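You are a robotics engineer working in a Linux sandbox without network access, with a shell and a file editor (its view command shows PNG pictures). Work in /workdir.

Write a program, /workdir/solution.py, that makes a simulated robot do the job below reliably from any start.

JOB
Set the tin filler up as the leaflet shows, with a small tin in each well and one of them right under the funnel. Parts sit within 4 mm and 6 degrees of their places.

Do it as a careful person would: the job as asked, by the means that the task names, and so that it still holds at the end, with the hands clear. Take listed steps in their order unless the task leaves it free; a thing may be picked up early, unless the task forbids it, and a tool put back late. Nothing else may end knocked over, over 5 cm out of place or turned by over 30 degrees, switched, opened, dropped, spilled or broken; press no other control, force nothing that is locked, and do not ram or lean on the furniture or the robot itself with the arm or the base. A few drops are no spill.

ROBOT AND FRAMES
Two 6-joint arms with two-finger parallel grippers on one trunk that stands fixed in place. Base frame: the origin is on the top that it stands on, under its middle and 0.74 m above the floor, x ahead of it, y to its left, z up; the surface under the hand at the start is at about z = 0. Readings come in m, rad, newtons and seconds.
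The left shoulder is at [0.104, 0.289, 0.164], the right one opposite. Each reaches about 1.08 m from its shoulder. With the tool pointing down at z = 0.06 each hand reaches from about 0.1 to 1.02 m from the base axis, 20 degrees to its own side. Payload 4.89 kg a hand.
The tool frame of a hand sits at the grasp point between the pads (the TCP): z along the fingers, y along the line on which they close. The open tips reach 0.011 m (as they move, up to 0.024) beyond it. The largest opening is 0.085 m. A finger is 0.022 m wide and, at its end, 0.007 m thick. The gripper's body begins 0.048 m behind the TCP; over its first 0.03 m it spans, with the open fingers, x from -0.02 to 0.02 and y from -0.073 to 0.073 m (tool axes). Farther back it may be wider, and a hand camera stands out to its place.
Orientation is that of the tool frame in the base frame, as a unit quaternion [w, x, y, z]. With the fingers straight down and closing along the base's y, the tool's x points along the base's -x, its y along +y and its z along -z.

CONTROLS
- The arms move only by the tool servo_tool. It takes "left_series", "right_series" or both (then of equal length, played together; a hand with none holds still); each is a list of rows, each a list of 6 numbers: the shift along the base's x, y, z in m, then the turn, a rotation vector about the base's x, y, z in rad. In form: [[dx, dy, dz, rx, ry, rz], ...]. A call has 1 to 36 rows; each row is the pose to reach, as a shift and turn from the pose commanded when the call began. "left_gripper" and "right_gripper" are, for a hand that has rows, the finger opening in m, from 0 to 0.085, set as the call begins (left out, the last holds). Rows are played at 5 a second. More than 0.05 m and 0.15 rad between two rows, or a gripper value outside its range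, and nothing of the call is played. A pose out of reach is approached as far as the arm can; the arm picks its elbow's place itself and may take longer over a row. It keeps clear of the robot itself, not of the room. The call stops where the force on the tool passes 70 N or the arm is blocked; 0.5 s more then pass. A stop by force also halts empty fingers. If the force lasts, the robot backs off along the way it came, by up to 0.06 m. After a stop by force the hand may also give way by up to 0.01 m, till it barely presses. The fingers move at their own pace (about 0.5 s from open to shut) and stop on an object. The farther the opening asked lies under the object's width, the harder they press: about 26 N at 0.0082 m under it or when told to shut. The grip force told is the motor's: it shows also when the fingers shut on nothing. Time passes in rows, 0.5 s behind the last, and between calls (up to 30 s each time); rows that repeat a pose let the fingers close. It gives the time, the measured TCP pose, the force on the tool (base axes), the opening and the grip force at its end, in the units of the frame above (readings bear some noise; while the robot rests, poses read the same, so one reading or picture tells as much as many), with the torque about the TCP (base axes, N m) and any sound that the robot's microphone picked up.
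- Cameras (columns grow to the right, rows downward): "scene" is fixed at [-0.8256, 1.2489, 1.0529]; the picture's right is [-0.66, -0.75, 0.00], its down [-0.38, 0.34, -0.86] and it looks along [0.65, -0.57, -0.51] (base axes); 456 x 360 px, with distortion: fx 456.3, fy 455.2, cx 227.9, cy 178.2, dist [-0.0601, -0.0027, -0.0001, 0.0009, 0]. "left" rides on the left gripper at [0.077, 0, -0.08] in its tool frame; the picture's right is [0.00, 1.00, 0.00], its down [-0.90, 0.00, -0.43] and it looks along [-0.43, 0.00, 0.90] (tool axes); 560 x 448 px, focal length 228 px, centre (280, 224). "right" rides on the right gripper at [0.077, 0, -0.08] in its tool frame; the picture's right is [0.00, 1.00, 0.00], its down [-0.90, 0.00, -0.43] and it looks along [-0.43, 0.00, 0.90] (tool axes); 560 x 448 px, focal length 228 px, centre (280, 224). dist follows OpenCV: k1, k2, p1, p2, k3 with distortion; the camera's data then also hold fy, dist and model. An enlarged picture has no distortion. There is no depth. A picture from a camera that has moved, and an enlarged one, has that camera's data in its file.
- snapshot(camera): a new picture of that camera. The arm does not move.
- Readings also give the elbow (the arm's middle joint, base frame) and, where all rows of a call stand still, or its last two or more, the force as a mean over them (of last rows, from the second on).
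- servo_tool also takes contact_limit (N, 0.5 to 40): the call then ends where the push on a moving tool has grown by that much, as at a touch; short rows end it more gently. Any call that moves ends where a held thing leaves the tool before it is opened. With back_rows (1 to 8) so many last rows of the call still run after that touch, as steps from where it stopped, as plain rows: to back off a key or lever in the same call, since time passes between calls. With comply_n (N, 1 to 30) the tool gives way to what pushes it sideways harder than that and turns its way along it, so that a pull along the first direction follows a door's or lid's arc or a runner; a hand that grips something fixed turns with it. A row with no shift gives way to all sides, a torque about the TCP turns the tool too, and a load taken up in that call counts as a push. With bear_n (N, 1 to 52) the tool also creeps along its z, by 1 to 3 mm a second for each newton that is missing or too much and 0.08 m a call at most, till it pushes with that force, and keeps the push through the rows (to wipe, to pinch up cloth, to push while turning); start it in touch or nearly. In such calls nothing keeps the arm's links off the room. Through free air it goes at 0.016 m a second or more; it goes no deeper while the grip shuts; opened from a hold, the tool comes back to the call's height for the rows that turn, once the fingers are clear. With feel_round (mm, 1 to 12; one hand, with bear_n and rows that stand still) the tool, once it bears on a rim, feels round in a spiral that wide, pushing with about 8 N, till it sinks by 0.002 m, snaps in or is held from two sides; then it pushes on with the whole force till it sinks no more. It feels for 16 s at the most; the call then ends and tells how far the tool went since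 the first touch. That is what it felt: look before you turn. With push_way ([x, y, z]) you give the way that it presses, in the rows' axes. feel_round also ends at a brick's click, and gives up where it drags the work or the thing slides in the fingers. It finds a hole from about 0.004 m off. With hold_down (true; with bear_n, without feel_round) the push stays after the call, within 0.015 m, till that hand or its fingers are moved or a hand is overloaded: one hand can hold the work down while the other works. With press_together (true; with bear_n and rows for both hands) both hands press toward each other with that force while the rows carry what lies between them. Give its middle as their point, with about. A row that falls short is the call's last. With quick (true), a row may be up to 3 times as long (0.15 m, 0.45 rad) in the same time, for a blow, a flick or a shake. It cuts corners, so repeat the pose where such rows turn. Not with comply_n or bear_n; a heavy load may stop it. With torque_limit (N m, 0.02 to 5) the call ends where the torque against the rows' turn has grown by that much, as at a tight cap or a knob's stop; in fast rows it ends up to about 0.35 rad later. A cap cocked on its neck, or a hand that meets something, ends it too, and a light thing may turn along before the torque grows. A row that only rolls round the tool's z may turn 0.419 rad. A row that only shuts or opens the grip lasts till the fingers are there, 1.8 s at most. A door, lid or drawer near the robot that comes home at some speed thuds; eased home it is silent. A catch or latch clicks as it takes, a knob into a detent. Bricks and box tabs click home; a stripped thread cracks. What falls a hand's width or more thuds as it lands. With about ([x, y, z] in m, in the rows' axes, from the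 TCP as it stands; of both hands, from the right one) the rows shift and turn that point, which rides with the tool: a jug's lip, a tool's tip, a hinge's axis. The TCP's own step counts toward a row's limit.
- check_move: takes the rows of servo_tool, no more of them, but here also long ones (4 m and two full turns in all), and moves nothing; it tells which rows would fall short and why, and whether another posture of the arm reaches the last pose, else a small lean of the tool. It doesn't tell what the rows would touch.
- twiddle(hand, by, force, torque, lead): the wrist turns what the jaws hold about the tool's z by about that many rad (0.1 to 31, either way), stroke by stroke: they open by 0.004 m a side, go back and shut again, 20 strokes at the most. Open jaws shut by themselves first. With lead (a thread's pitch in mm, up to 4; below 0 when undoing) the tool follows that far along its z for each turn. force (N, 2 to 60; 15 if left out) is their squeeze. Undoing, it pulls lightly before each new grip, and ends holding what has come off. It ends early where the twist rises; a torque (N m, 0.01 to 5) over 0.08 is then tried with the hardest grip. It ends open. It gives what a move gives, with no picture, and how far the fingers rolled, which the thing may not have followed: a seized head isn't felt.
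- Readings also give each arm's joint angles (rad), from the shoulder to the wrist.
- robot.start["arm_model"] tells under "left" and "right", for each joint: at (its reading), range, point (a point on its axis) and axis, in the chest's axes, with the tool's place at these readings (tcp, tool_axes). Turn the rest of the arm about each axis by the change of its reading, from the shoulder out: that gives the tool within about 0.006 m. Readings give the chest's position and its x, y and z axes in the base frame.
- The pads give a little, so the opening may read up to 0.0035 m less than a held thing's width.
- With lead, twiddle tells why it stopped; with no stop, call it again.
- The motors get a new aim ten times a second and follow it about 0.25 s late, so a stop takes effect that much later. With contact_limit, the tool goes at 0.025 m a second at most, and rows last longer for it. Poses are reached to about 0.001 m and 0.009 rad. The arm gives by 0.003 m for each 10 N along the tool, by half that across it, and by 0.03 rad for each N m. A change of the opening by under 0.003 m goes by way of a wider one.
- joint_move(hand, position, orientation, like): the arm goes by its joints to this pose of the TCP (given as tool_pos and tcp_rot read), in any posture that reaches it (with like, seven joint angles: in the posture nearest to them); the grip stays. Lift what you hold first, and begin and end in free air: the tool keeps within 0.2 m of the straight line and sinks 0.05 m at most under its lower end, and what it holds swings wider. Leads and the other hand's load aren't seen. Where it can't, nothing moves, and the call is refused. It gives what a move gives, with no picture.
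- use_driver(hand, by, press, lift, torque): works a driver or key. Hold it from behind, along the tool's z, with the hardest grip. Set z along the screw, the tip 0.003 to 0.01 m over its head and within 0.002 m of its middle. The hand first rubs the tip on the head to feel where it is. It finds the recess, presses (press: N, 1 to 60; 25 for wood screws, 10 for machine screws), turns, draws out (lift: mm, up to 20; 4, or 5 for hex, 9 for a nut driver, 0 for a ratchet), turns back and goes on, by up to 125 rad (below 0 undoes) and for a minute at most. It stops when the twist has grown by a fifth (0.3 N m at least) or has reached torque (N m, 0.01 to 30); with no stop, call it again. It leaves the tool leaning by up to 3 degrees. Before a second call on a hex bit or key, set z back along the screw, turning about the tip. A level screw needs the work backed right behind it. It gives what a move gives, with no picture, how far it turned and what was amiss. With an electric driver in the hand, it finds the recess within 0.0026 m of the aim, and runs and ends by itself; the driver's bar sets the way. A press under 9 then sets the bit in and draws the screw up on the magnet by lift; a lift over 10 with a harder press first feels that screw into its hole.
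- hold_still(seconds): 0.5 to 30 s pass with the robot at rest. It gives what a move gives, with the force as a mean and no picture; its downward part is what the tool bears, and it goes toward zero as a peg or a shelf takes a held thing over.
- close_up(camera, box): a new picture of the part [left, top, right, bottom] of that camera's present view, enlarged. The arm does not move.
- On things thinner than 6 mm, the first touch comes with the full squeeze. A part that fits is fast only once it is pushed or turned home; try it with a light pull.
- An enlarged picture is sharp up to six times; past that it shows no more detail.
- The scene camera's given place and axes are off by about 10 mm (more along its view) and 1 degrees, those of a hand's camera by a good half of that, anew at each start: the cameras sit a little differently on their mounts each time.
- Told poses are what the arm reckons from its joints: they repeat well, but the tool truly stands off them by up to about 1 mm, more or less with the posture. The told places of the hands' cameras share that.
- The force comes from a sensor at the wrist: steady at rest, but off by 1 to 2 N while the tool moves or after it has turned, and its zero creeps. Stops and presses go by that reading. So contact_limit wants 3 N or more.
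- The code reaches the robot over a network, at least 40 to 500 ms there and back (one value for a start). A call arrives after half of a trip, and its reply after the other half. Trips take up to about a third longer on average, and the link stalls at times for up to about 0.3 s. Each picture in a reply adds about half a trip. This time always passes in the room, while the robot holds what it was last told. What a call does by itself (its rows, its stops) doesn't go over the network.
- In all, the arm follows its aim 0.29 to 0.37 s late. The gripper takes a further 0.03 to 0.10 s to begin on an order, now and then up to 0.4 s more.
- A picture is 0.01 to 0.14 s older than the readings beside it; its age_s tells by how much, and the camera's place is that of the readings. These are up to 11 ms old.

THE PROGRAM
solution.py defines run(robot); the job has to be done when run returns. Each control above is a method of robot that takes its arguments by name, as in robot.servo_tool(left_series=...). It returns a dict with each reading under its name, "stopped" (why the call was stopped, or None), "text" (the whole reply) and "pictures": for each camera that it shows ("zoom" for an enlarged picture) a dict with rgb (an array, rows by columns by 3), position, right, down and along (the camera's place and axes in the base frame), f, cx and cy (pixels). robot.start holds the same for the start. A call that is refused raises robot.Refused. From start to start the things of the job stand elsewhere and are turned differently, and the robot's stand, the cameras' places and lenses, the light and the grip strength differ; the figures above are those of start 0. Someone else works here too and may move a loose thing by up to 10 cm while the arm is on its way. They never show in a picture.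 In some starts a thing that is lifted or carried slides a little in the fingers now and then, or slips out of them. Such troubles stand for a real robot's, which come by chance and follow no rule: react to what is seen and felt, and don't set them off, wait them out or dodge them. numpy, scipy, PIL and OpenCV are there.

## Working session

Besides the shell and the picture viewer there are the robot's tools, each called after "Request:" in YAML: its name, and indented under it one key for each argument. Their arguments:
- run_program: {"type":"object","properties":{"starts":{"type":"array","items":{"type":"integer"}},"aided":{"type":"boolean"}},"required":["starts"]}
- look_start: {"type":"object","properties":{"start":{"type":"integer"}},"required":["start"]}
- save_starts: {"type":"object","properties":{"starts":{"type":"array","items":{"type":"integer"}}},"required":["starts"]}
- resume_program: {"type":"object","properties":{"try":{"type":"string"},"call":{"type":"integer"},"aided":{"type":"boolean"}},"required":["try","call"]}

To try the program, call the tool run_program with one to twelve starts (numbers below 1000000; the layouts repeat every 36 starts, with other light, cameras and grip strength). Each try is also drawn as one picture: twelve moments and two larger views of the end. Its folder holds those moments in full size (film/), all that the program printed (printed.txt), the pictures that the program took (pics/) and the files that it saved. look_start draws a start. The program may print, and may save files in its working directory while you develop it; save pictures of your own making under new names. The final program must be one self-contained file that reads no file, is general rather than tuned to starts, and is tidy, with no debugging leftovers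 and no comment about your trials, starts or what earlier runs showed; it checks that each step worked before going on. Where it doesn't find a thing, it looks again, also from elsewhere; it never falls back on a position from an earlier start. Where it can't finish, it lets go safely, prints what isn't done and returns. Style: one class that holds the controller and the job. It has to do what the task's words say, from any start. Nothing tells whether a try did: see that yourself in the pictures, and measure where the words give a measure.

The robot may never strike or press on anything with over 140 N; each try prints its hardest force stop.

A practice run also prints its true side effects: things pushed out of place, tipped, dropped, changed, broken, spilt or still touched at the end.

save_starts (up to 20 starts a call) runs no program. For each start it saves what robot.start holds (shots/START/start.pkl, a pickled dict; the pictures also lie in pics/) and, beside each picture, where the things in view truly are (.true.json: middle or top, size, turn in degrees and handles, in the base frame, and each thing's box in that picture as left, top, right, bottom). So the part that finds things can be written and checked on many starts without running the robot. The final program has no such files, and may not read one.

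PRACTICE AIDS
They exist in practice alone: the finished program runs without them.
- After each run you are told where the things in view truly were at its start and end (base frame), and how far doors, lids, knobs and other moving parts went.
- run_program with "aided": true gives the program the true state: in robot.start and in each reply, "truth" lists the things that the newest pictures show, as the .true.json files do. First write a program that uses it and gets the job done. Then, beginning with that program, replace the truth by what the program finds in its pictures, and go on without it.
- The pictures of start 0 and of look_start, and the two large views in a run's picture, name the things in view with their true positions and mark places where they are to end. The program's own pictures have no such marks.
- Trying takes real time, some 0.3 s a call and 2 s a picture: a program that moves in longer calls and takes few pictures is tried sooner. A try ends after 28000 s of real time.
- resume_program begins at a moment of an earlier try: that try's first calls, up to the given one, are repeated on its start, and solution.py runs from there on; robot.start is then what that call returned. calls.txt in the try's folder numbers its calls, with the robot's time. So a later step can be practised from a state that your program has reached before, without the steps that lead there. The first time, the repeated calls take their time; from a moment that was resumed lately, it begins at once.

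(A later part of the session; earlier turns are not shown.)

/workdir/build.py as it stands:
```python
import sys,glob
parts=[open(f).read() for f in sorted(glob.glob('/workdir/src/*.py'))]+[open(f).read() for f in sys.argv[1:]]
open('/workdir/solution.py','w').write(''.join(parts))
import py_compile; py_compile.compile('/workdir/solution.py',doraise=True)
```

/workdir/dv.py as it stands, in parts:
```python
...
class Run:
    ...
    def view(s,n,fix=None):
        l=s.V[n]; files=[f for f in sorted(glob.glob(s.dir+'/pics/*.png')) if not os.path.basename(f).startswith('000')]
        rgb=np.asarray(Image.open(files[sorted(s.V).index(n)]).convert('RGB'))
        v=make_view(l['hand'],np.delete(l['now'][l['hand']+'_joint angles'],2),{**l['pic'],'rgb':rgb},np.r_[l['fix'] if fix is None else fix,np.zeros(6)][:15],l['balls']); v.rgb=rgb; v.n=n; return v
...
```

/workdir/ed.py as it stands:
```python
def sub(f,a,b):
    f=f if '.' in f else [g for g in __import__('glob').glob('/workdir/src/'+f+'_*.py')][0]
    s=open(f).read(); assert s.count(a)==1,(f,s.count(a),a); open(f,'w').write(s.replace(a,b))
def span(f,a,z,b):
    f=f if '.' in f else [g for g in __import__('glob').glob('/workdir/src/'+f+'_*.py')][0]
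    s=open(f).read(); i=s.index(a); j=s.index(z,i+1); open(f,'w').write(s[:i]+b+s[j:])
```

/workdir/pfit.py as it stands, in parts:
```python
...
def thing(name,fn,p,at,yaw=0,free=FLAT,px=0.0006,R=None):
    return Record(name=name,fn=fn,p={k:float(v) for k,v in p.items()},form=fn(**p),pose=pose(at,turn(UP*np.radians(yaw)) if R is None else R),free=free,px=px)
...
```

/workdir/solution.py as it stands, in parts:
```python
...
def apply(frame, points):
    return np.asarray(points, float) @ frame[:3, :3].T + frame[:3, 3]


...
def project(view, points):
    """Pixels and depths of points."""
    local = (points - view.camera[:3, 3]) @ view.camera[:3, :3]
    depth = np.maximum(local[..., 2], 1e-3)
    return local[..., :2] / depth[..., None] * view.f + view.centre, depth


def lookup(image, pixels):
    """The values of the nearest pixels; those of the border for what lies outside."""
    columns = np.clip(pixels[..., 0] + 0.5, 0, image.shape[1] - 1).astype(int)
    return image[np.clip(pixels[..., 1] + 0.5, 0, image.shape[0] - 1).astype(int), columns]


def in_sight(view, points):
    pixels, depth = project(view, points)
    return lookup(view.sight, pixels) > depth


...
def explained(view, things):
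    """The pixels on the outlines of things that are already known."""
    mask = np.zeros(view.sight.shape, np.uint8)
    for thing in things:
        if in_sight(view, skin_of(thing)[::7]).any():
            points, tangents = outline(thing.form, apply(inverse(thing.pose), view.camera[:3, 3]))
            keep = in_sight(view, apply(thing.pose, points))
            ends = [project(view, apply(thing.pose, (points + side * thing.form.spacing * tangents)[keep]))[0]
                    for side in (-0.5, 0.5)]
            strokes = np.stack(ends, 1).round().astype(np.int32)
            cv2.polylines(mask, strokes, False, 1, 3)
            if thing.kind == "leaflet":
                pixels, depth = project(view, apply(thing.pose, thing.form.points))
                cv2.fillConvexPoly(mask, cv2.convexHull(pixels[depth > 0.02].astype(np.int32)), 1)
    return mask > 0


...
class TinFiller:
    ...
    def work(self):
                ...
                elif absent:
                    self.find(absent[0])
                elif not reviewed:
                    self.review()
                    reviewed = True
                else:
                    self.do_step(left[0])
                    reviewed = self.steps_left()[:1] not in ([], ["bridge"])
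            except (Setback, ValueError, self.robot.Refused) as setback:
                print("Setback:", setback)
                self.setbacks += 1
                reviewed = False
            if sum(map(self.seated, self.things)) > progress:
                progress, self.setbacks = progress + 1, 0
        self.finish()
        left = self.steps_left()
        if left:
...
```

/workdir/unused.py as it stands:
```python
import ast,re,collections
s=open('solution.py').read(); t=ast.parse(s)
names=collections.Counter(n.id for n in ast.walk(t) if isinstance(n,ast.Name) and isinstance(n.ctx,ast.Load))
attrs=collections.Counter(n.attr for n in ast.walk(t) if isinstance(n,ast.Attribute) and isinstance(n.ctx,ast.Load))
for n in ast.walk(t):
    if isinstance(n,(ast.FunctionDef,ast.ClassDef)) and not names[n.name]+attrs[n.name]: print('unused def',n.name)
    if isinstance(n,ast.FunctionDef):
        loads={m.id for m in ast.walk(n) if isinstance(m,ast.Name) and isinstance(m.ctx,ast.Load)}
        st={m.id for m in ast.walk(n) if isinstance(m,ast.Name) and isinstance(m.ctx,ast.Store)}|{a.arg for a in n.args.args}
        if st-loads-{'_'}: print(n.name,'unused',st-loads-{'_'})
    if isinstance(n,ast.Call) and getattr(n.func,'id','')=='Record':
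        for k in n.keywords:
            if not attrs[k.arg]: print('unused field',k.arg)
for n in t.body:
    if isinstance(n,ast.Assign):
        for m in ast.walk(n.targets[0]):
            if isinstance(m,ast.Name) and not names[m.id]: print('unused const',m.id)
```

```bash
cd /workdir && grep -n "def in_sight" src/*.py && grep -n "convexHull" src/*.py && python3 - <<'E'
from ed import *
sub('d','''    return lookup(view.sight, pixels) > depth
''','''    return (lookup(view.sight, pixels) > depth) & (depth > 0.01)
''')
sub('e','''            if thing.kind == "leaflet":
                pixels, depth = project(view, apply(thing.pose, thing.form.points))
''','''            pixels, depth = project(view, apply(thing.pose, thing.form.points))
            if thing.kind == "leaflet" and (depth > 0.02).any():
''')
sub('h','''except (Setback, ValueError, self.robot.Refused) as setback:''','''except (Setback, ValueError, LookupError, cv2.error, self.robot.Refused) as setback:''')
E
python3 build.py && python3 unused.py; awk 'length>120' solution.py; diff solution.py solution_035.py; sed -n 700,900p solution.py
```

```text
src/d_vision.py:79:def in_sight(view, points):
src/e_search.py:63:                cv2.fillConvexPoly(mask, cv2.convexHull(pixels[depth > 0.02].astype(np.int32)), 1)
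unused def run
unused def __init__
493c493
<     return (lookup(view.sight, pixels) > depth) & (depth > 0.01)
---
>     return lookup(view.sight, pixels) > depth
687,688c687,688
<             pixels, depth = project(view, apply(thing.pose, thing.form.points))
<             if thing.kind == "leaflet" and (depth > 0.02).any():
---
>             if thing.kind == "leaflet":
>                 pixels, depth = project(view, apply(thing.pose, thing.form.points))
1740c1740
<             except (Setback, ValueError, LookupError, cv2.error, self.robot.Refused) as setback:
---
>             except (Setback, ValueError, self.robot.Refused) as setback:
        off = np.abs((directions - number + BINS / 2) % BINS - BINS / 2)
        near = off < 1.6
        columns, rows = pixels[near].T // 2
        np.maximum.at(layer, (rows, columns), weights[near] * np.minimum(1.8 - off[near], 1))
        layer[:] = cv2.blur(cv2.dilate(layer, cv2.getStructuringElement(cv2.MORPH_ELLIPSE, (size, size))), (3, 3))
    layers -= 0.2 + 0.8 * cv2.blur(layers.mean(0), (9, 9))
    return (layers * 100 * (view.sight[::2, ::2] > 1)).astype(np.int8)


def resting_poses(kind, tilts, height):
    """Poses of a thing that rests with its middle above the origin."""
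    form, (step, period) = FORMS[kind], RESTING[kind][2:4]
    poses = []
    for tilt in tilts:
        leaning = turn(EY * np.radians(tilt))
        lift = height - (form.skin @ leaning[2]).min()
        for yaw in [0] if form.round and tilt % 180 == 0 else np.arange(0, period, step) - period // 2:
            axes = turn(UP * np.radians(yaw)) @ leaning
            poses.append(pose(np.r_[-(axes @ form.middle)[:2], lift], axes))
    return np.array(poses)


def rough_search(views, masks, kind, poses, region, count):
    """The most likely poses of a thing, from a grid of places and the given orientations."""
    form, step, pad = FORMS[kind], RESTING[kind][4], 100
    ticks = [np.arange(low + 3 * step, high + 3 * step, 6 * step) for low, high in zip(*region)]
    cells = np.array(list(itertools.product(*ticks, [0])))
    within = np.array(list(itertools.product(*[(np.arange(6) - 2.5) * step] * 2, [0])))
    middles = poses[:, :3, :3] @ form.middle + poses[:, :3, 3]
    votes = np.zeros((len(poses), len(cells), len(within)), np.int32)
    for view, mask in zip(views, masks):
        pixels, depth = project(view, cells + middles.mean(0))
        rim = 0.5 * form.radius / 0.4 * view.f
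        seen = np.flatnonzero((np.abs(pixels - PICTURE / 2) < PICTURE / 2 + min(rim, pad)).all(1) & (depth > 0.1))
        if not len(seen):
            continue
        layers = evidence_map(view, coloured(view, kind) & ~mask, 0.7 * step * view.f / np.median(depth[seen]))
        layers = np.pad(layers, ((0,), (pad,), (pad,)))
        strides = np.array([1, layers.shape[2]])
        for number, (frame, middle) in enumerate(zip(poses, middles)):
            axes, sketch = np.broadcast_to(frame[:3, :3], (len(seen), 3, 3)), sketches(form)
            if form.round:
                toward = unit(view.camera[:3, 3] - cells[seen] - middle)
                sideways = unit(np.cross(frame[:3, 2], toward))
                axes = np.stack([np.cross(sideways, frame[:3, 2]), sideways, axes[:, :, 2]], 2)
                sketch = sketch[np.round(np.degrees(np.arccos(toward @ frame[:3, 2])) / 6).astype(int)]
            centres = (cells[seen] + middle)[:, None]
            points = centres + (sketch[..., :3] - form.middle) @ axes.transpose(0, 2, 1)
            spots = project(view, points)[0]
            along = project(view, points + 0.001 * sketch[..., 3:] @ axes.transpose(0, 2, 1))[0] - spots
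            bins = np.round(np.arctan2(along[..., 1], along[..., 0]) / np.pi * BINS).astype(int) % BINS
            offsets = np.round((spots - project(view, centres)[0]) / 2).astype(int) @ strides + bins * layers[0].size
            places = (np.round(project(view, centres + within)[0] / 2 - 0.25).astype(int) + pad) @ strides
            evidence = layers.take(offsets[:, :, None] + places[:, None], mode="clip")
            votes[number, seen] += evidence.sum(1, dtype=np.int16)
    order = np.argsort(-votes.max(2), axis=None)[:60 * count]
    found = []
    for number, cell in zip(*np.unravel_index(order, votes.shape[:2])):
        frame = shifted(poses[number], cells[cell] + within[votes[number, cell].argmax()])
        axis = 2 if form.round else 0
        if all(np.linalg.norm(apply(frame, form.middle) - apply(other, form.middle)) > 0.02
               or frame[:3, axis] @ other[:3, axis] < 0.8 for other in found):
            found.append(frame)
        if len(found) == count:
            break
    return found


def support(views, masks, kind, result):
    """How clearly a fitted outline lies on edges of the right colour that nothing else explains."""
    gain, weight = 0.0, 0.0
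    for view, mask, match in zip(views, masks, result.matches):
        if match:
            counts = np.where(lookup(mask, match.pixels), 0.2, 1.0)
            chance = (agreement(match, -0.003) + agreement(match, 0.003)) / 2
            excess = (agreement(match) - 0.5 * chance) * lookup(coloured(view, kind), match.pixels) * counts ** 2
            gain, weight = gain + excess.mean() * match.share, weight + counts.mean() * match.share
    return gain / (weight + 0.4)


def edges_seen(result, low=-np.inf, high=np.inf):
    """How clearly a shape's edges between two heights show; below 0 where they should show and do not."""
    return sum(np.mean((agreement(match) - 0.22) * (low < match.local[:, 2]) * (match.local[:, 2] < high)) * match.share
               for match in result.matches if match)


def end_for_end(form, frame):
    return frame @ pose(2 * form.middle, turn(np.pi * EY))


def fit_ends(views, form, frames, known):
    """Slides a slender shape along its axis from each pose. Gives the pose that fits best; upright ones count more."""
    results = [fit(views, form, frame @ pose(UP * slide), FIXED, (), known)
               for frame in frames for slide in sorted(np.linspace(-0.03, 0.03, 41), key=abs)]
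    bonus = 0.02 * max(results[0].share, 2)
    return max(results, key=lambda result: edges_seen(result) + bonus * result.pose[2, 2]).pose


def upright_axes(frame):
    """The axes of a round thing, turned about its own axis so that y is level."""
    axis = frame[:3, 2]
    return turn(UP * np.arctan2(axis[1], axis[0])) @ turn(EY * tilt_of(frame))


def refit(views, kind, frame, known, reach=0.006, masks=None):
    """A thing fitted to the views from a guess, with its support and how much of it was in sight."""
    form = FORMS[kind]
    masks = masks or [explained(view, known) for view in views]
    result = fit(views, form, frame, FLAT if kind in FIXTURES else LOOSE, (reach, 0.003, 0.0015), known)
    if kind == "tin":
        flipped = fit(views, form, end_for_end(form, result.pose), LOOSE, (0.0015,), known)
        if edges_seen(flipped, *TIN_FLOOR) > edges_seen(result, *TIN_FLOOR) + 0.025 * max(result.share, 2):
            result = flipped
    best = support(views, masks, kind, result)
    place = result.pose[:3, 3]
    if kind in ("tin", "turntable") and tilt_of(result.pose) < 0.15:
        points = np.concatenate([[place * (1 - UP)], *map(skin_of, known)])
        below = points[(np.linalg.norm((points - place)[:, :2], axis=1) < 0.004) & (points[:, 2] < place[2] + 0.006)]
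        level = pose([*place[:2], below[:, 2].max(initial=0)], turn(UP * yaw_of(result.pose)))
        level = fit(views, form, level, FLAT, (0.003, 0.0015), known)
        if support(views, masks, kind, level) > 0.85 * best:
            result = level
    frame = pose(result.pose[:3, 3], upright_axes(result.pose)) if form.round else result.pose
    return Record(kind=kind, form=form, pose=frame, support=best, share=result.share)


def search(views, kind, known, region, guesses, thorough):
    """Candidates from guesses and from a search. Guesses count more; what floats or is hardly seen, less."""
    masks = [explained(view, known) for view in views]
    usual, rare = RESTING[kind][:2]
    heights = [0] if kind in FIXTURES else [0.004, 0.016, 0.03] if thorough else [0.004]
    frames = [frame for height in heights for frame in
              rough_search(views, masks, kind, resting_poses(kind, usual + rare * thorough, height), region, 7)]
    found = [refit(views, kind, frame, known, 1.2 * RESTING[kind][4], masks) for frame in [*guesses, *frames]]
    ground = cKDTree(np.concatenate([*map(skin_of, known)]), balanced_tree=False)
    for number, thing in enumerate(found):
        lowest = skin_of(thing)[:, 2].min()
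        gap = ground.query(skin_of(thing)[::3], distance_upper_bound=0.01)[0].min()
        afloat = lowest < -0.008 or min(lowest, gap) > 0.008
        thing.support += 0.05 * (number < len(guesses)) - 0.04 * max(2 - thing.share, 0) - 0.08 * afloat
    return [thing for number, thing in enumerate(found) if number < len(guesses)
            or (np.abs(middle_of(thing)[:2] - region.mean(0)) < np.ptp(region, axis=0) / 2 + 0.01).all()]


def locate_base(wide, close):
    """Finds the base, or None, in views of cameras whose mounts are not known yet; corrects the views by it."""
    masks = [explained(view, []) for view in wide]
    for guess in rough_search(wide, masks, "plate", resting_poses("plate", [0], 0.002), TABLE, 10):
        plate = make_thing("plate", guess)
        for view in wide + close:
            set_fix(view, NO_FIX)
        fit_cameras(wide + close, [plate], MOUNT_SPREAD, FLAT, (0.045, 0.03, 0.02, 0.012, 0.006, 0.003, 0.0015))
        ways = plate.pose @ spins(180) @ pose(-FORMS["base"].middle * EY)
        base = max((refit(close, "base", frame, [], 0.002) for frame in ways), key=lambda thing: thing.support)
        if base.support > 0.32:
            return base
    return None


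# ---------------------------------------------------------------- the controller and the job

ROOM_LOW, ROOM_HIGH = np.array([-0.48, -0.95]), np.array([0.7, 0.92])
PARKED = [np.array([pan, -0.55, 1.35, 0.8, np.pi / 2, 0.0]) for pan in (0.0, 0.5, -0.5, 1.0, -0.9, 1.5, -1.3, -1.65)]
PATCHES = [np.array([x, y, 0.02]) for x in (0.15, 0.42) for y in (-0.28, 0.04, 0.36)]
STATIONS = [(0.41, 0.36, 0.0), (0.4, 0.26, 2.6), (0.28, 0.04, 1.57), (0.26, -0.24, -1.3)]
# Slopes (degrees) and distances from which a hand may look at something.
VIEW_RANGES = [(25, 0.26), (25, 0.36), (42, 0.24), (42, 0.34), (60, 0.23), (60, 0.36), (78, 0.4)]
LIKELY, SURE = 0.16, 0.22
# How much of the safety margins may be given up, step by step, where a part is hard to get at.
LEEWAYS = (0.0, 0.002, 0.004)
BACK = pose(-0.04 * UP)  # from a grip to where the open fingers are clear of the part
SLIDE = 0.025  # room under a carried part, should it slide in the fingers


def opening_for(width, leeway):
    return min(width + 0.012 - 1.5 * leeway, OPEN)


class Setback(Exception):
    """A step did not work and may be tried again."""


class TinFiller:
    """Controls the robot, keeps track of the kit and builds the tin filler."""

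    def __init__(self, robot):
        self.robot = robot
        self.now = robot.start  # the latest readings
        self.fixes = {hand: NO_FIX for hand in HANDS}
        self.held = {hand: None for hand in HANDS}
        self.aims = {hand: self.told_tool(hand) for hand in HANDS}
        self.things = []  # what has been found
        self.lost = []  # things that have gone from where they were last seen
        self.mishaps = []  # plans that did not work
        self.clearing = []  # free spots where the turntable lay
        self.stranded = []  # the kind of part for whose sake others have been taken off again
        self.surveys = 0
        self.setbacks = 0  # since a part was last seated
        self.random = np.random.default_rng(1)

    # ------------------------------------------------------------ readings
```

```bash
cd /workdir && cp solution.py solution_036.py && python3 -c "import solution"
```

```text
(no output)
```

Request:
run_program:
  starts: [346,326,329,335,340,343]

```text
start 346: the program ran to its end; ended at 842 s after 406 calls; force stops 0; side effects: none; picture: runs/036_start346/film.png
truly, at the start (base frame, m): filler base middle [0.391, -0.03, 0.018], turned -179.0 degrees; turntable middle [0.429, -0.336, 0.028], turned 86.0 degrees; small tin middle [0.146, -0.202, 0.01], turned -65.0 degrees; small tin middle [0.171, -0.3, 0.01], turned -158.0 degrees; small tin middle [0.263, -0.396, 0.015], turned -62.0 degrees; filler post middle [0.277, 0.284, 0.056], turned -92.0 degrees; filler post middle [0.275, 0.224, 0.056], turned -92.0 degrees; funnel bridge middle [0.39, 0.365, 0.023], turned -2.0 degrees; dropping funnel middle [0.484, 0.152, 0.053], turned -58.0 degrees; plunger middle [0.371, 0.245,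 0.065], turned -92.0 degrees; pink sock middle [0.615, 0.208, 0.016], its own corners (two of the hem, then the upper outer ends) [[0.684, 0.198, 0.01], [0.577, 0.188, 0.049], [0.658, 0.207, 0.002], [0.659, 0.152, 0.009]], the middle of its top edge [0.611, 0.252, 0.001], 40% lying open; filler leaflet middle [0.64, -0.205, 0.133], turned -90.0 degrees; grey parts tray middle [0.388, 0.295, 0.045], turned -92.0 degrees; green face cloth middle [0.329, -0.525, 0.031], its own corners [[0.356, -0.48, 0.003], [0.256, -0.492, 0.003], [0.268, -0.575, 0.003], [0.434, -0.518, 0.005]], 18% lying open; black parts tray middle [0.374, -0.311, 0.006], turned -88.0 degrees; pink sock middle [0.547, 0.501, 0.011], its own corners (two of the hem, then the upper outer ends) [[0.469, 0.463, 0.003], [0.573, 0.498, 0.019], [0.566, 0.484, 0.002], [0.55, 0.503, 0.001]], the middle of its top edge [0.549, 0.582, 0.005], 45% lying open
truly, at the end (base frame, m): filler base middle [0.391, -0.03, 0.018], turned -179.0 degrees; turntable middle [0.39, -0.012, 0.037], turned -179.0 degrees; small tin middle [0.347, 0.012, 0.028], turned -33.0 degrees; small tin middle [0.392, -0.061, 0.028], turned -127.0 degrees; small tin middle [0.433, 0.014, 0.028], turned 0.0 degrees; filler post middle [0.287, -0.064, 0.065], turned -122.0 degrees; filler post middle [0.496, -0.06, 0.065], turned -120.0 degrees; funnel bridge middle [0.391, -0.061, 0.104], turned 1.0 degrees; dropping funnel middle [0.392, -0.062, 0.105], turned -85.0 degrees; plunger middle [0.392, -0.061, 0.132], turned -125.0 degrees
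truly, parts that move: door lever turns from 0 (shut) to 40 (open) degrees: -0 at the start, -0 to -0 on the way, -0 at the end
Setback: a turntable has been moved
The tin filler is set up.

start 326: the program ran to its end; ended at 874 s after 350 calls; force stops 0; side effects: none; picture: runs/036_start326/film.png
truly, at the start (base frame, m): filler base middle [0.366, 0.045, 0.018], turned -90.0 degrees; turntable middle [0.415, -0.245, 0.028], turned -65.0 degrees; small tin middle [0.175, -0.105, 0.01], turned 28.0 degrees; small tin middle [0.097, -0.199, 0.01], turned -123.0 degrees; small tin middle [0.248, -0.305, 0.015], turned -14.0 degrees; filler post middle [0.249, 0.327, 0.056], turned -85.0 degrees; filler post middle [0.255, 0.267, 0.056], turned -85.0 degrees; funnel bridge middle [0.179, 0.259, 0.012], turned 89.0 degrees; dropping funnel middle [0.452, 0.311, 0.06], turned -85.0 degrees; plunger middle [0.321, 0.258, 0.034], turned -126.0 degrees; filler leaflet middle [0.645, -0.154, 0.133], turned -89.0 degrees; pink sock middle [0.615, 0.258, 0.016], its own corners (two of the hem, then the upper outer ends) [[0.684, 0.248, 0.01], [0.577, 0.238, 0.049], [0.658, 0.257, 0.002], [0.659, 0.202, 0.009]], the middle of its top edge [0.611, 0.302, 0.001], 40% lying open; black parts tray middle [0.365, -0.245, 0.006], turned -90.0 degrees; pink sock middle [0.547, 0.551, 0.011], its own corners (two of the hem, then the upper outer ends) [[0.469, 0.513, 0.003], [0.573, 0.548, 0.019], [0.566, 0.534, 0.002], [0.55, 0.553, 0.001]], the middle of its top edge [0.549, 0.632, 0.005], 45% lying open; grey parts tray middle [0.357, 0.352, 0.045], turned -85.0 degrees; cream muslin middle [0.33, 0.554, 0.017], its own corners [[0.439, 0.52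, 0.001], [0.339, 0.538, 0.001], [0.252, 0.637, 0.002], [0.359, 0.506, 0.051]], 24% lying open
truly, at the end (base frame, m): filler base middle [0.366, 0.045, 0.018], turned -90.0 degrees; turntable middle [0.349, 0.044, 0.037], turned 30.0 degrees; small tin middle [0.325, 0.001, 0.028], turned 43.0 degrees; small tin middle [0.399, 0.045, 0.028], turned -78.0 degrees; small tin middle [0.323, 0.088, 0.028], turned 19.0 degrees; filler post middle [0.399, -0.06, 0.065], turned -152.0 degrees; filler post middle [0.399, 0.15, 0.065], turned -102.0 degrees; funnel bridge middle [0.399, 0.045, 0.104], turned 90.0 degrees; dropping funnel middle [0.399, 0.044, 0.105], turned -115.0 degrees; plunger middle [0.399, 0.045, 0.132], turned 174.0 degrees
The tin filler is set up.

start 329: the program ran to its end; ended at 931 s after 392 calls; force stops 0; side effects: none; picture: runs/036_start329/film.png
truly, at the start (base frame, m): filler base middle [0.382, 0.098, 0.018], turned -94.0 degrees; turntable middle [0.405, -0.21, 0.028], turned -59.0 degrees; small tin middle [0.256, -0.154, 0.015], turned -84.0 degrees; small tin middle [0.264, -0.225, 0.015], turned -84.0 degrees; small tin middle [0.272, -0.297, 0.015], turned -84.0 degrees; filler post middle [0.252, 0.374, 0.056], turned -89.0 degrees; filler post middle [0.254, 0.314, 0.056], turned -89.0 degrees; funnel bridge middle [0.428, 0.486, 0.02], turned -176.0 degrees; dropping funnel middle [0.453, 0.344, 0.06], turned -89.0 degrees; plunger middle [0.195, 0.152, 0.029], turned 162.0 degrees; filler leaflet middle [0.64, -0.039, 0.133], turned -90.0 degrees; pink sock middle [0.615, 0.309, 0.016], its own corners (two of the hem, then the upper outer ends) [[0.684, 0.298, 0.01], [0.577,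 0.289, 0.049], [0.658, 0.307, 0.002], [0.659, 0.252, 0.009]], the middle of its top edge [0.611, 0.353, 0.001], 40% lying open; black parts tray middle [0.355, -0.215, 0.006], turned -84.0 degrees; grey parts tray middle [0.362, 0.392, 0.045], turned -89.0 degrees; pink sock middle [0.547, 0.602, 0.011], its own corners (two of the hem, then the upper outer ends) [[0.469, 0.564, 0.003], [0.572, 0.598, 0.019], [0.566, 0.584, 0.002], [0.55, 0.604, 0.001]], the middle of its top edge [0.549, 0.682, 0.005], 45% lying open
truly, at the end (base frame, m): filler base middle [0.382, 0.098, 0.018], turned -94.0 degrees; turntable middle [0.364, 0.099, 0.037], turned 26.0 degrees; small tin middle [0.337, 0.058, 0.028], turned -58.0 degrees; small tin middle [0.414, 0.096, 0.028], turned -43.0 degrees; small tin middle [0.343, 0.144, 0.028], turned -43.0 degrees; filler post middle [0.407, -0.009, 0.065], turned -155.0 degrees; filler post middle [0.422, 0.2, 0.065], turned -107.0 degrees; funnel bridge middle [0.414, 0.096, 0.104], turned 86.0 degrees; dropping funnel middle [0.414, 0.095, 0.105], turned -129.0 degrees; plunger middle [0.414, 0.096, 0.132], turned 131.0 degrees
Setback: a bridge slipped out of the fingers
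Setback: a bridge slipped out of the fingers
The tin filler is set up.

start 335: the program ran to its end; ended at 971 s after 386 calls; force stops 0; side effects: none; picture: runs/036_start335/film.png
truly, at the start (base frame, m): filler base middle [0.336, 0.085, 0.018], turned -85.0 degrees; turntable middle [0.415, -0.195, 0.028], turned -65.0 degrees; small tin middle [0.139, -0.14, 0.01], turned -45.0 degrees; small tin middle [0.273, -0.195, 0.015], turned -90.0 degrees; small tin middle [0.273, -0.267, 0.015], turned -90.0 degrees; filler post middle [0.247, 0.38, 0.056], turned -89.0 degrees; filler post middle [0.248, 0.32, 0.056], turned -89.0 degrees; funnel bridge middle [0.251, 0.461, 0.021], turned -9.0 degrees; dropping funnel middle [0.401, 0.254, 0.03], turned 175.0 degrees; plunger middle [0.309, 0.314, 0.034], turned -137.0 degrees; filler leaflet middle [0.64, -0.105, 0.133], turned -90.0 degrees; pink sock middle [0.547, 0.601, 0.011], its own corners (two of the hem, then the upper outer ends) [[0.469, 0.563, 0.003], [0.573, 0.598, 0.019], [0.566, 0.584, 0.002], [0.55, 0.603, 0.001]], the middle of its top edge [0.549, 0.682, 0.005], 45% lying open; pink sock middle [0.615, 0.308, 0.016], its own corners (two of the hem, then the upper outer ends) [[0.684, 0.298, 0.01], [0.577, 0.288, 0.049], [0.658, 0.307, 0.002], [0.659, 0.252, 0.009]], the middle of its top edge [0.611, 0.352, 0.001], 40% lying open; grey parts tray middle [0.357, 0.397, 0.045], turned -89.0 degrees; cream muslin middle [0.33, 0.604, 0.017], its own corners [[0.439, 0.57, 0.001], [0.339, 0.588, 0.001], [0.252, 0.687, 0.002], [0.359, 0.556, 0.051]], 24% lying open; black parts tray middle [0.365, -0.195, 0.006], turned -90.0 degrees
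truly, at the end (base frame, m): filler base middle [0.336, 0.085, 0.018], turned -85.0 degrees; turntable middle [0.319, 0.083, 0.037], turned -85.0 degrees; small tin middle [0.369, 0.088, 0.028], turned -11.0 degrees; small tin middle [0.298, 0.038, 0.028], turned -70.0 degrees; small tin middle [0.291, 0.125, 0.028], turned -55.0 degrees; filler post middle [0.377, -0.017, 0.065], turned -172.0 degrees; filler post middle [0.36, 0.192, 0.065], turned -107.0 degrees; funnel bridge middle [0.369, 0.088, 0.104], turned -85.0 degrees; dropping funnel middle [0.368, 0.087, 0.105], turned -154.0 degrees; plunger middle [0.368, 0.088, 0.132], turned -149.0 degrees
The tin filler is set up.

start 340: the program ran to its end; ended at 889 s after 393 calls; force stops 0; side effects: none; picture: runs/036_start340/film.png
truly, at the start (base frame, m): filler base middle [0.407, 0.008, 0.018], turned -92.0 degrees; turntable middle [0.424, -0.275, 0.028], turned -164.0 degrees; small tin middle [0.212, -0.123, 0.01], turned 69.0 degrees; small tin middle [0.266, -0.277, 0.015], turned 134.0 degrees; filler post middle [0.267, 0.287, 0.056], turned -90.0 degrees; filler post middle [0.268, 0.227, 0.056], turned -90.0 degrees; funnel bridge middle [0.377, 0.373, 0.023], turned 0.0 degrees; dropping funnel middle [0.391, 0.171, 0.034], turned -35.0 degrees; plunger middle [0.164, 0.278, 0.029], turned -120.0 degrees; filler leaflet middle [0.64, -0.205, 0.133], turned -90.0 degrees; pink sock middle [0.615, 0.208, 0.016], its own corners (two of the hem, then the upper outer ends) [[0.684, 0.198, 0.01], [0.577, 0.188, 0.049], [0.658, 0.207, 0.002], [0.659, 0.152, 0.009]], the middle of its top edge [0.611, 0.252, 0.001], 40% lying open; grey parts tray middle [0.377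, 0.303, 0.045], turned -90.0 degrees; black parts tray middle [0.365, -0.295, 0.006], turned -90.0 degrees; pink sock middle [0.547, 0.501, 0.011], its own corners (two of the hem, then the upper outer ends) [[0.469, 0.463, 0.003], [0.573, 0.498, 0.019], [0.566, 0.484, 0.002], [0.55, 0.503, 0.001]], the middle of its top edge [0.549, 0.582, 0.005], 45% lying open
truly, at the end (base frame, m): filler base middle [0.407, 0.008, 0.018], turned -92.0 degrees; turntable middle [0.389, 0.009, 0.037], turned -92.0 degrees; small tin middle [0.362, -0.034, 0.028], turned 82.0 degrees; small tin middle [0.365, 0.053, 0.028], turned -33.0 degrees; small tin middle [0.439, 0.006, 0.028], turned 161.0 degrees; filler post middle [0.435, -0.098, 0.065], turned -130.0 degrees; filler post middle [0.443, 0.112, 0.065], turned -114.0 degrees; funnel bridge middle [0.439, 0.007, 0.104], turned -92.0 degrees; dropping funnel middle [0.439, 0.007, 0.105], turned 172.0 degrees; plunger middle [0.439, 0.007, 0.132], turned 172.0 degrees
The tin filler is set up.

start 343: the program ran to its end; ended at 733 s after 329 calls; force stops 0; side effects: none; picture: runs/036_start343/film.png
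truly, at the start (base frame, m): filler base middle [0.257, 0.111, 0.018], turned 177.0 degrees; turntable middle [0.415, -0.195, 0.028], turned -65.0 degrees; small tin middle [0.273, -0.123, 0.015], turned -90.0 degrees; small tin middle [0.118, -0.098, 0.01], turned -94.0 degrees; small tin middle [0.086, -0.235, 0.01], turned -86.0 degrees; filler post middle [0.286, 0.381, 0.056], turned -88.0 degrees; filler post middle [0.288, 0.321, 0.056], turned -88.0 degrees; funnel bridge middle [0.293, 0.47, 0.021], turned -164.0 degrees; dropping funnel middle [0.487, 0.354, 0.06], turned -88.0 degrees; plunger middle [0.479, 0.206, 0.029], turned -96.0 degrees; filler leaflet middle [0.64, -0.105, 0.133], turned -90.0 degrees; grey parts tray middle [0.395, 0.4, 0.045], turned -88.0 degrees; pink sock middle [0.615, 0.308, 0.016], its own corners (two of the hem, then the upper outer ends) [[0.684, 0.298, 0.01], [0.577, 0.288, 0.049], [0.658, 0.307, 0.002], [0.659, 0.252, 0.009]], the middle of its top edge [0.611, 0.352, 0.001], 40% lying open; pink sock middle [0.547, 0.601, 0.011], its own corners (two of the hem, then the upper outer ends) [[0.469, 0.563, 0.003], [0.573, 0.598, 0.019], [0.566, 0.584, 0.002], [0.55, 0.603, 0.001]], the middle of its top edge [0.549, 0.682, 0.005], 45% lying open; cream muslin middle [0.33, 0.604, 0.017], its own corners [[0.439, 0.57, 0.001], [0.339, 0.588, 0.001], [0.252, 0.687, 0.002], [0.359, 0.556, 0.051]], 24% lying open; black parts tray middle [0.365, -0.195, 0.006], turned -90.0 degrees
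truly, at the end (base frame, m): filler base middle [0.257, 0.111, 0.018], turned 177.0 degrees; turntable middle [0.258, 0.129, 0.037], turned -63.0 degrees; small tin middle [0.255, 0.079, 0.028], turned -77.0 degrees; small tin middle [0.303, 0.151, 0.028], turned -52.0 degrees; small tin middle [0.216, 0.156, 0.028], turned -43.0 degrees; filler post middle [0.15, 0.084, 0.065], turned -143.0 degrees; filler post middle [0.361, 0.074, 0.065], turned -108.0 degrees; funnel bridge middle [0.256, 0.079, 0.104], turned 177.0 degrees; dropping funnel middle [0.256, 0.078, 0.105], turned -135.0 degrees; plunger middle [0.256, 0.078, 0.132], turned 132.0 degrees
The tin filler is set up.
```

Request:
run_program:
  starts: [333,337,350,353,356,358,347]

```text
start 333: the program ran to its end; ended at 952 s after 404 calls; force stops 0; side effects: none; picture: runs/037_start333/film.png
truly, at the start (base frame, m): filler base middle [0.382, -0.021, 0.018], turned 171.0 degrees; turntable middle [0.415, -0.295, 0.028], turned -65.0 degrees; small tin middle [0.088, -0.222, 0.01], turned 47.0 degrees; small tin middle [0.252, -0.3, 0.015], turned -110.0 degrees; filler post middle [0.258, 0.273, 0.056], turned -91.0 degrees; filler post middle [0.256, 0.213, 0.056], turned -91.0 degrees; funnel bridge middle [0.256, 0.392, 0.02], turned -179.0 degrees; dropping funnel middle [0.457, 0.233, 0.06], turned -91.0 degrees; plunger middle [0.08, 0.2, 0.029], turned -172.0 degrees; filler leaflet middle [0.64, -0.205, 0.133], turned -90.0 degrees; pink sock middle [0.615, 0.208, 0.016], its own corners (two of the hem, then the upper outer ends) [[0.684, 0.198, 0.01], [0.577, 0.188, 0.049], [0.658, 0.207, 0.002], [0.659, 0.152, 0.009]], the middle of its top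 edge [0.611, 0.252, 0.001], 40% lying open; black parts tray middle [0.365, -0.295, 0.006], turned -90.0 degrees; grey parts tray middle [0.368, 0.285, 0.045], turned -91.0 degrees; green face cloth middle [0.329, -0.525, 0.031], its own corners [[0.356, -0.48, 0.003], [0.256, -0.492, 0.003], [0.268, -0.575, 0.003], [0.434, -0.518, 0.005]], 18% lying open; pink sock middle [0.547, 0.501, 0.011], its own corners (two of the hem, then the upper outer ends) [[0.469, 0.463, 0.003], [0.573, 0.498, 0.019], [0.566, 0.484, 0.002], [0.55, 0.503, 0.001]], the middle of its top edge [0.549, 0.582, 0.005], 45% lying open
truly, at the end (base frame, m): filler base middle [0.382, -0.021, 0.018], turned 171.0 degrees; turntable middle [0.385, -0.003, 0.037], turned -69.0 degrees; small tin middle [0.377, -0.052, 0.028], turned -69.0 degrees; small tin middle [0.346, 0.029, 0.028], turned 83.0 degrees; small tin middle [0.432, 0.015, 0.028], turned -74.0 degrees; filler post middle [0.273, -0.035, 0.065], turned -110.0 degrees; filler post middle [0.481, -0.069, 0.065], turned -130.0 degrees; funnel bridge middle [0.377, -0.053, 0.104], turned -9.0 degrees; dropping funnel middle [0.377, -0.052, 0.105], turned -124.0 degrees; plunger middle [0.377, -0.052, 0.132], turned 55.0 degrees
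Setback: a plunger slipped out of the fingers
The tin filler is set up.

start 337: the program ran to its end; ended at 893 s after 377 calls; force stops 0; side effects: none; picture: runs/037_start337/film.png
truly, at the start (base frame, m): filler base middle [0.398, 0.087, 0.018], turned -95.0 degrees; turntable middle [0.415, -0.195, 0.028], turned -65.0 degrees; small tin middle [0.176, -0.05, 0.01], turned -98.0 degrees; small tin middle [0.273, -0.195, 0.015], turned -90.0 degrees; small tin middle [0.137, -0.231, 0.01], turned -92.0 degrees; filler post middle [0.252, 0.398, 0.056], turned -95.0 degrees; filler post middle [0.247, 0.338, 0.056], turned -95.0 degrees; funnel bridge middle [0.368, 0.474, 0.023], turned -5.0 degrees; dropping funnel middle [0.495, 0.286, 0.058], turned 174.0 degrees; filler leaflet middle [0.64, -0.105, 0.133], turned -90.0 degrees; pink sock middle [0.615, 0.308, 0.016], its own corners (two of the hem, then the upper outer ends) [[0.684, 0.298, 0.01], [0.577, 0.288, 0.049], [0.658, 0.307, 0.002], [0.659, 0.252, 0.009]], the middle of its top edge [0.611, 0.352, 0.001], 40% lying open; pink sock middle [0.547, 0.601, 0.011], its own corners (two of the hem, then the upper outer ends) [[0.469, 0.563, 0.003], [0.573, 0.598, 0.019], [0.566, 0.584, 0.002], [0.55, 0.603, 0.001]], the middle of its top edge [0.549, 0.682, 0.005], 45% lying open; grey parts tray middle [0.363, 0.404, 0.045], turned -95.0 degrees; black parts tray middle [0.365, -0.195, 0.006], turned -90.0 degrees; cream muslin middle [0.33, 0.604, 0.017], its own corners [[0.439, 0.57, 0.001], [0.339, 0.588, 0.001], [0.252, 0.687, 0.002], [0.359, 0.556, 0.051]], 24% lying open; door lever middle [0.772, 0.811, 0.281], turned to -0.0 degrees (shut 0.0, open 40.0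)
truly, at the end (base frame, m): filler base middle [0.398, 0.087, 0.018], turned -95.0 degrees; turntable middle [0.379, 0.088, 0.037], turned 26.0 degrees; small tin middle [0.429, 0.084, 0.028], turned -57.0 degrees; small tin middle [0.351, 0.047, 0.028], turned -64.0 degrees; small tin middle [0.358, 0.133, 0.028], turned -51.0 degrees; filler post middle [0.421, -0.021, 0.065], turned 138.0 degrees; filler post middle [0.439, 0.189, 0.065], turned -108.0 degrees; funnel bridge middle [0.429, 0.085, 0.104], turned -95.0 degrees; dropping funnel middle [0.43, 0.084, 0.105], turned 143.0 degrees; plunger middle [0.429, 0.084, 0.132], turned 131.0 degrees
truly, parts that move: door lever turns from 0 (shut) to 40 (open) degrees: -0 at the start, -0 to -0 on the way, -0 at the end
Setback: a tin has been moved
Setback: a funnel is not where it was
The tin filler is set up.

start 350: the program ran to its end; ended at 914 s after 352 calls; force stops 0; side effects: none; picture: runs/037_start350/film.png
truly, at the start (base frame, m): filler base middle [0.284, 0.004, 0.018], turned -98.0 degrees; turntable middle [0.434, -0.292, 0.028], turned -90.0 degrees; small tin middle [0.18, -0.183, 0.01], turned 90.0 degrees; small tin middle [0.304, -0.317, 0.015], turned 7.0 degrees; filler post middle [0.255, 0.27, 0.056], turned -90.0 degrees; filler post middle [0.255, 0.21, 0.056], turned -90.0 degrees; funnel bridge middle [0.407, 0.32, 0.02], turned 12.0 degrees; dropping funnel middle [0.546, 0.051, 0.053], turned -57.0 degrees; plunger middle [0.215, 0.262, 0.022], turned 134.0 degrees; filler leaflet middle [0.641, -0.22, 0.133], turned -89.0 degrees; pink sock middle [0.615, 0.209, 0.016], its own corners (two of the hem, then the upper outer ends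) [[0.684, 0.198, 0.01], [0.577, 0.189, 0.049], [0.658, 0.207, 0.002], [0.659, 0.152, 0.009]], the middle of its top edge [0.611, 0.253, 0.001], 40% lying open; black parts tray middle [0.373, -0.316, 0.006], turned -91.0 degrees; grey parts tray middle [0.365, 0.285, 0.045], turned -90.0 degrees; green face cloth middle [0.33, -0.525, 0.031], its own corners [[0.356, -0.48, 0.003], [0.256, -0.492, 0.003], [0.268, -0.575, 0.003], [0.434, -0.518, 0.005]], 18% lying open
truly, at the end (base frame, m): filler base middle [0.284, 0.004, 0.018], turned -98.0 degrees; turntable middle [0.266, 0.006, 0.037], turned -98.0 degrees; small tin middle [0.236, -0.033, 0.028], turned 97.0 degrees; small tin middle [0.316, 0.0, 0.028], turned 29.0 degrees; small tin middle [0.247, 0.052, 0.028], turned 162.0 degrees; filler post middle [0.302, -0.105, 0.065], turned -117.0 degrees; filler post middle [0.33, 0.104, 0.065], turned -95.0 degrees; funnel bridge middle [0.316, -0.001, 0.104], turned 82.0 degrees; dropping funnel middle [0.317, -0.001, 0.105], turned -72.0 degrees; plunger middle [0.317, -0.001, 0.132], turned 29.0 degrees
The tin filler is set up.

start 353: the program ran to its end; ended at 752 s after 350 calls; force stops 0; side effects: none; picture: runs/037_start353/film.png
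truly, at the start (base frame, m): filler base middle [0.344, 0.09, 0.018], turned -94.0 degrees; turntable middle [0.415, -0.195, 0.028], turned -65.0 degrees; small tin middle [0.164, -0.046, 0.01], turned 70.0 degrees; small tin middle [0.175, -0.14, 0.01], turned 28.0 degrees; small tin middle [0.273, -0.267, 0.015], turned -90.0 degrees; filler post middle [0.25, 0.376, 0.056], turned -91.0 degrees; filler post middle [0.249, 0.316, 0.056], turned -91.0 degrees; funnel bridge middle [0.276, 0.479, 0.021], turned 0.0 degrees; dropping funnel middle [0.51, 0.245, 0.03], turned 44.0 degrees; plunger middle [0.345, 0.34, 0.065], turned -91.0 degrees; filler leaflet middle [0.64, -0.105, 0.133], turned -90.0 degrees; grey parts tray middle [0.36, 0.39, 0.045], turned -91.0 degrees; pink sock middle [0.615, 0.309, 0.016], its own corners (two of the hem, then the upper outer ends) [[0.684, 0.298, 0.01], [0.577, 0.289, 0.049], [0.658, 0.307, 0.002], [0.659, 0.252, 0.009]], the middle of its top edge [0.611, 0.353, 0.001], 40% lying open; pink sock middle [0.547, 0.602, 0.011], its own corners (two of the hem, then the upper outer ends) [[0.469, 0.564, 0.003], [0.572, 0.598, 0.019], [0.566, 0.584, 0.002], [0.55, 0.604, 0.001]], the middle of its top edge [0.549, 0.682, 0.005], 45% lying open; cream muslin middle [0.33, 0.604, 0.017], its own corners [[0.439, 0.57, 0.001], [0.339, 0.589, 0.001], [0.251, 0.687, 0.002], [0.358, 0.556, 0.051]], 24% lying open; black parts tray middle [0.365, -0.195, 0.006], turned -90.0 degrees
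truly, at the end (base frame, m): filler base middle [0.344, 0.09, 0.018], turned -94.0 degrees; turntable middle [0.326, 0.09, 0.037], turned 26.0 degrees; small tin middle [0.299, 0.05, 0.028], turned 95.0 degrees; small tin middle [0.376, 0.087, 0.028], turned 69.0 degrees; small tin middle [0.304, 0.135, 0.028], turned -49.0 degrees; filler post middle [0.369, -0.017, 0.065], turned -163.0 degrees; filler post middle [0.383, 0.192, 0.065], turned -101.0 degrees; funnel bridge middle [0.376, 0.088, 0.104], turned -94.0 degrees; dropping funnel middle [0.375, 0.088, 0.105], turned -5.0 degrees; plunger middle [0.376, 0.088, 0.132], turned -137.0 degrees
Setback: a turntable has been moved
The tin filler is set up.

start 356: the program ran to its end; ended at 770 s after 350 calls; force stops 0; side effects: none; picture: runs/037_start356/film.png
truly, at the start (base frame, m): filler base middle [0.349, -0.017, 0.018], turned -94.0 degrees; turntable middle [0.415, -0.295, 0.028], turned -65.0 degrees; small tin middle [0.155, -0.179, 0.01], turned -2.0 degrees; small tin middle [0.112, -0.27, 0.01], turned -150.0 degrees; small tin middle [0.273, -0.367, 0.015], turned -90.0 degrees; filler post middle [0.267, 0.288, 0.056], turned -93.0 degrees; filler post middle [0.264, 0.228, 0.056], turned -93.0 degrees; funnel bridge middle [0.382, 0.367, 0.023], turned -3.0 degrees; dropping funnel middle [0.465, 0.242, 0.06], turned -93.0 degrees; plunger middle [0.36, 0.248, 0.065], turned -93.0 degrees; filler leaflet middle [0.647, -0.219, 0.133], turned -91.0 degrees; black parts tray middle [0.365, -0.295, 0.006], turned -90.0 degrees; pink sock middle [0.615, 0.208, 0.016], its own corners (two of the hem, then the upper outer ends) [[0.684, 0.198, 0.01],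 [0.577, 0.188, 0.049], [0.658, 0.207, 0.002], [0.659, 0.152, 0.009]], the middle of its top edge [0.611, 0.252, 0.001], 40% lying open; green face cloth middle [0.329, -0.525, 0.031], its own corners [[0.356, -0.48, 0.003], [0.256, -0.492, 0.003], [0.268, -0.575, 0.003], [0.434, -0.518, 0.005]], 18% lying open; grey parts tray middle [0.378, 0.297, 0.045], turned -93.0 degrees
truly, at the end (base frame, m): filler base middle [0.349, -0.017, 0.018], turned -94.0 degrees; turntable middle [0.332, -0.016, 0.037], turned 26.0 degrees; small tin middle [0.304, -0.057, 0.028], turned 25.0 degrees; small tin middle [0.382, -0.019, 0.028], turned -109.0 degrees; small tin middle [0.31, 0.028, 0.028], turned -33.0 degrees; filler post middle [0.375, -0.124, 0.065], turned -124.0 degrees; filler post middle [0.388, 0.086, 0.065], turned -120.0 degrees; funnel bridge middle [0.382, -0.018, 0.104], turned -94.0 degrees; dropping funnel middle [0.381, -0.019, 0.105], turned -132.0 degrees; plunger middle [0.381, -0.019, 0.132], turned -118.0 degrees
The tin filler is set up.

start 358: the program ran to its end; ended at 893 s after 380 calls; force stops 0; side effects: none; picture: runs/037_start358/film.png
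truly, at the start (base frame, m): filler base middle [0.355, 0.095, 0.018], turned -90.0 degrees; turntable middle [0.415, -0.195, 0.028], turned -65.0 degrees; small tin middle [0.168, -0.138, 0.01], turned -156.0 degrees; small tin middle [0.273, -0.195, 0.015], turned -90.0 degrees; small tin middle [0.152, -0.221, 0.01], turned -2.0 degrees; filler post middle [0.273, 0.391, 0.056], turned -96.0 degrees; filler post middle [0.267, 0.331, 0.056], turned -96.0 degrees; funnel bridge middle [0.392, 0.464, 0.023], turned -6.0 degrees; dropping funnel middle [0.468, 0.335, 0.06], turned -96.0 degrees; plunger middle [0.151, 0.279, 0.029], turned -131.0 degrees; filler leaflet middle [0.64, -0.105, 0.133], turned -90.0 degrees; cream muslin middle [0.33, 0.604, 0.017], its own corners [[0.439, 0.57, 0.001], [0.339, 0.588, 0.001], [0.252, 0.687, 0.002], [0.359, 0.556, 0.051]], 24% lying open; black parts tray middle [0.365, -0.195, 0.006], turned -90.0 degrees
truly, at the end (base frame, m): filler base middle [0.355, 0.095, 0.018], turned -90.0 degrees; turntable middle [0.337, 0.095, 0.037], turned -90.0 degrees; small tin middle [0.313, 0.052, 0.028], turned -127.0 degrees; small tin middle [0.387, 0.095, 0.028], turned -60.0 degrees; small tin middle [0.312, 0.138, 0.028], turned 42.0 degrees; filler post middle [0.387, -0.01, 0.065], turned 121.0 degrees; filler post middle [0.387, 0.2, 0.065], turned -114.0 degrees; funnel bridge middle [0.387, 0.095, 0.104], turned -90.0 degrees; dropping funnel middle [0.388, 0.096, 0.105], turned -136.0 degrees; plunger middle [0.388, 0.095, 0.132], turned 168.0 degrees
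Setback: a tin has been moved
The tin filler is set up.

start 347: the program ran to its end; ended at 847 s after 354 calls; force stops 0; side effects: none; picture: runs/037_start347/film.png
truly, at the start (base frame, m): filler base middle [0.4, -0.01, 0.018], turned -91.0 degrees; turntable middle [0.415, -0.295, 0.028], turned -65.0 degrees; small tin middle [0.174, -0.182, 0.01], turned 133.0 degrees; small tin middle [0.161, -0.338, 0.01], turned -157.0 degrees; filler post middle [0.255, 0.27, 0.056], turned -90.0 degrees; filler post middle [0.255, 0.21, 0.056], turned -90.0 degrees; funnel bridge middle [0.365, 0.355, 0.023], turned 0.0 degrees; dropping funnel middle [0.496, 0.179, 0.058], turned 78.0 degrees; pink sock middle [0.615, 0.208, 0.016], its own corners (two of the hem, then the upper outer ends) [[0.684, 0.198, 0.01], [0.577, 0.188, 0.049], [0.658, 0.207, 0.002], [0.659, 0.152, 0.009]], the middle of its top edge [0.611, 0.252, 0.001], 40% lying open; filler leaflet middle [0.649, -0.217, 0.133], turned -90.0 degrees; grey parts tray middle [0.365, 0.285, 0.045], turned -90.0 degrees; black parts tray middle [0.365, -0.295, 0.006], turned -90.0 degrees; pink sock middle [0.547, 0.501, 0.011], its own corners (two of the hem, then the upper outer ends) [[0.469, 0.463, 0.003], [0.573, 0.498, 0.019], [0.566, 0.484, 0.002], [0.55, 0.503, 0.001]], the middle of its top edge [0.549, 0.582, 0.005], 45% lying open; cream muslin middle [0.33, 0.504, 0.017], its own corners [[0.439, 0.47, 0.001], [0.339, 0.488, 0.001], [0.252, 0.587, 0.002], [0.359, 0.456, 0.051]], 24% lying open; green face cloth middle [0.329, -0.525, 0.031], its own corners [[0.356, -0.48, 0.003], [0.256, -0.492, 0.003], [0.268, -0.575, 0.003], [0.434, -0.518, 0.005]], 18% lying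 open
truly, at the end (base frame, m): filler base middle [0.4, -0.01, 0.018], turned -91.0 degrees; turntable middle [0.382, -0.009, 0.037], turned 29.0 degrees; small tin middle [0.357, -0.051, 0.028], turned 162.0 degrees; small tin middle [0.432, -0.01, 0.028], turned -61.0 degrees; small tin middle [0.358, 0.035, 0.028], turned -99.0 degrees; filler post middle [0.43, -0.115, 0.065], turned -129.0 degrees; filler post middle [0.434, 0.094, 0.065], turned -113.0 degrees; funnel bridge middle [0.432, -0.01, 0.104], turned -91.0 degrees; dropping funnel middle [0.432, -0.011, 0.105], turned 52.0 degrees; plunger middle [0.432, -0.011, 0.132], turned 104.0 degrees
The tin filler is set up.
```

```bash
cd /workdir && cmp solution.py solution_036.py && echo same && cat last.py && python3 last.py 036 037; grep -n "open(\|imwrite\|pickle\|truth\|\.save(\|^import\|^from\|^class \|print(" solution.py; sed -n 1,22p solution.py
```

```text
same
import sys,glob,cv2,numpy as np
ims=[]
for r in sorted(sum((glob.glob(f'runs/{a}_*') for a in sys.argv[1:]),[])):
    f=sorted(glob.glob(r+'/pics/*.png'))[-1]; im=cv2.resize(cv2.imread(f)[::-1,::-1],(380,304),interpolation=cv2.INTER_AREA)
    cv2.putText(im,r[-3:]+' '+f.split('/')[-1],(5,18),0,0.55,(0,255,255),2); ims.append(im)
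while len(ims)%4: ims.append(0*ims[0])
cv2.imwrite('v/a.png',np.vstack([np.hstack(ims[i:i+4]) for i in range(0,len(ims),4)]))
7:import itertools
8:from types import SimpleNamespace as Record
10:import cv2
11:import numpy as np
12:from scipy.spatial import cKDTree
13:from scipy.spatial.distance import cdist
14:from scipy.spatial.transform import Rotation
878:class Setback(Exception):
882:class TinFiller:
1718:                print("Setback:", setback)
1741:                print("Setback:", setback)
1749:            print("Not in place:", ", ".join(left))
1751:            print("The tin filler is set up." if reviewed else "All parts are placed, but the last check is not done.")
"""Sets up the tin filler in the leaflet's order: turntable, three tins, two posts, bridge, funnel, plunger.

The hand cameras survey the table, and the parts are found by laying the outlines of their shapes on the
edges in the pictures. Each part is measured from nearby, gripped, steered over its place by sight, lowered
by touch and checked. A part that has moved or slipped is searched for and fetched again.
"""
import itertools
from types import SimpleNamespace as Record

import cv2
import numpy as np
from scipy.spatial import cKDTree
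from scipy.spatial.distance import cdist
from scipy.spatial.transform import Rotation

# ---------------------------------------------------------------- poses (4 x 4 matrices)

HANDS = ("left", "right")
OTHER = {"left": "right", "right": "left"}
EX, EY, UP = np.eye(3)
```

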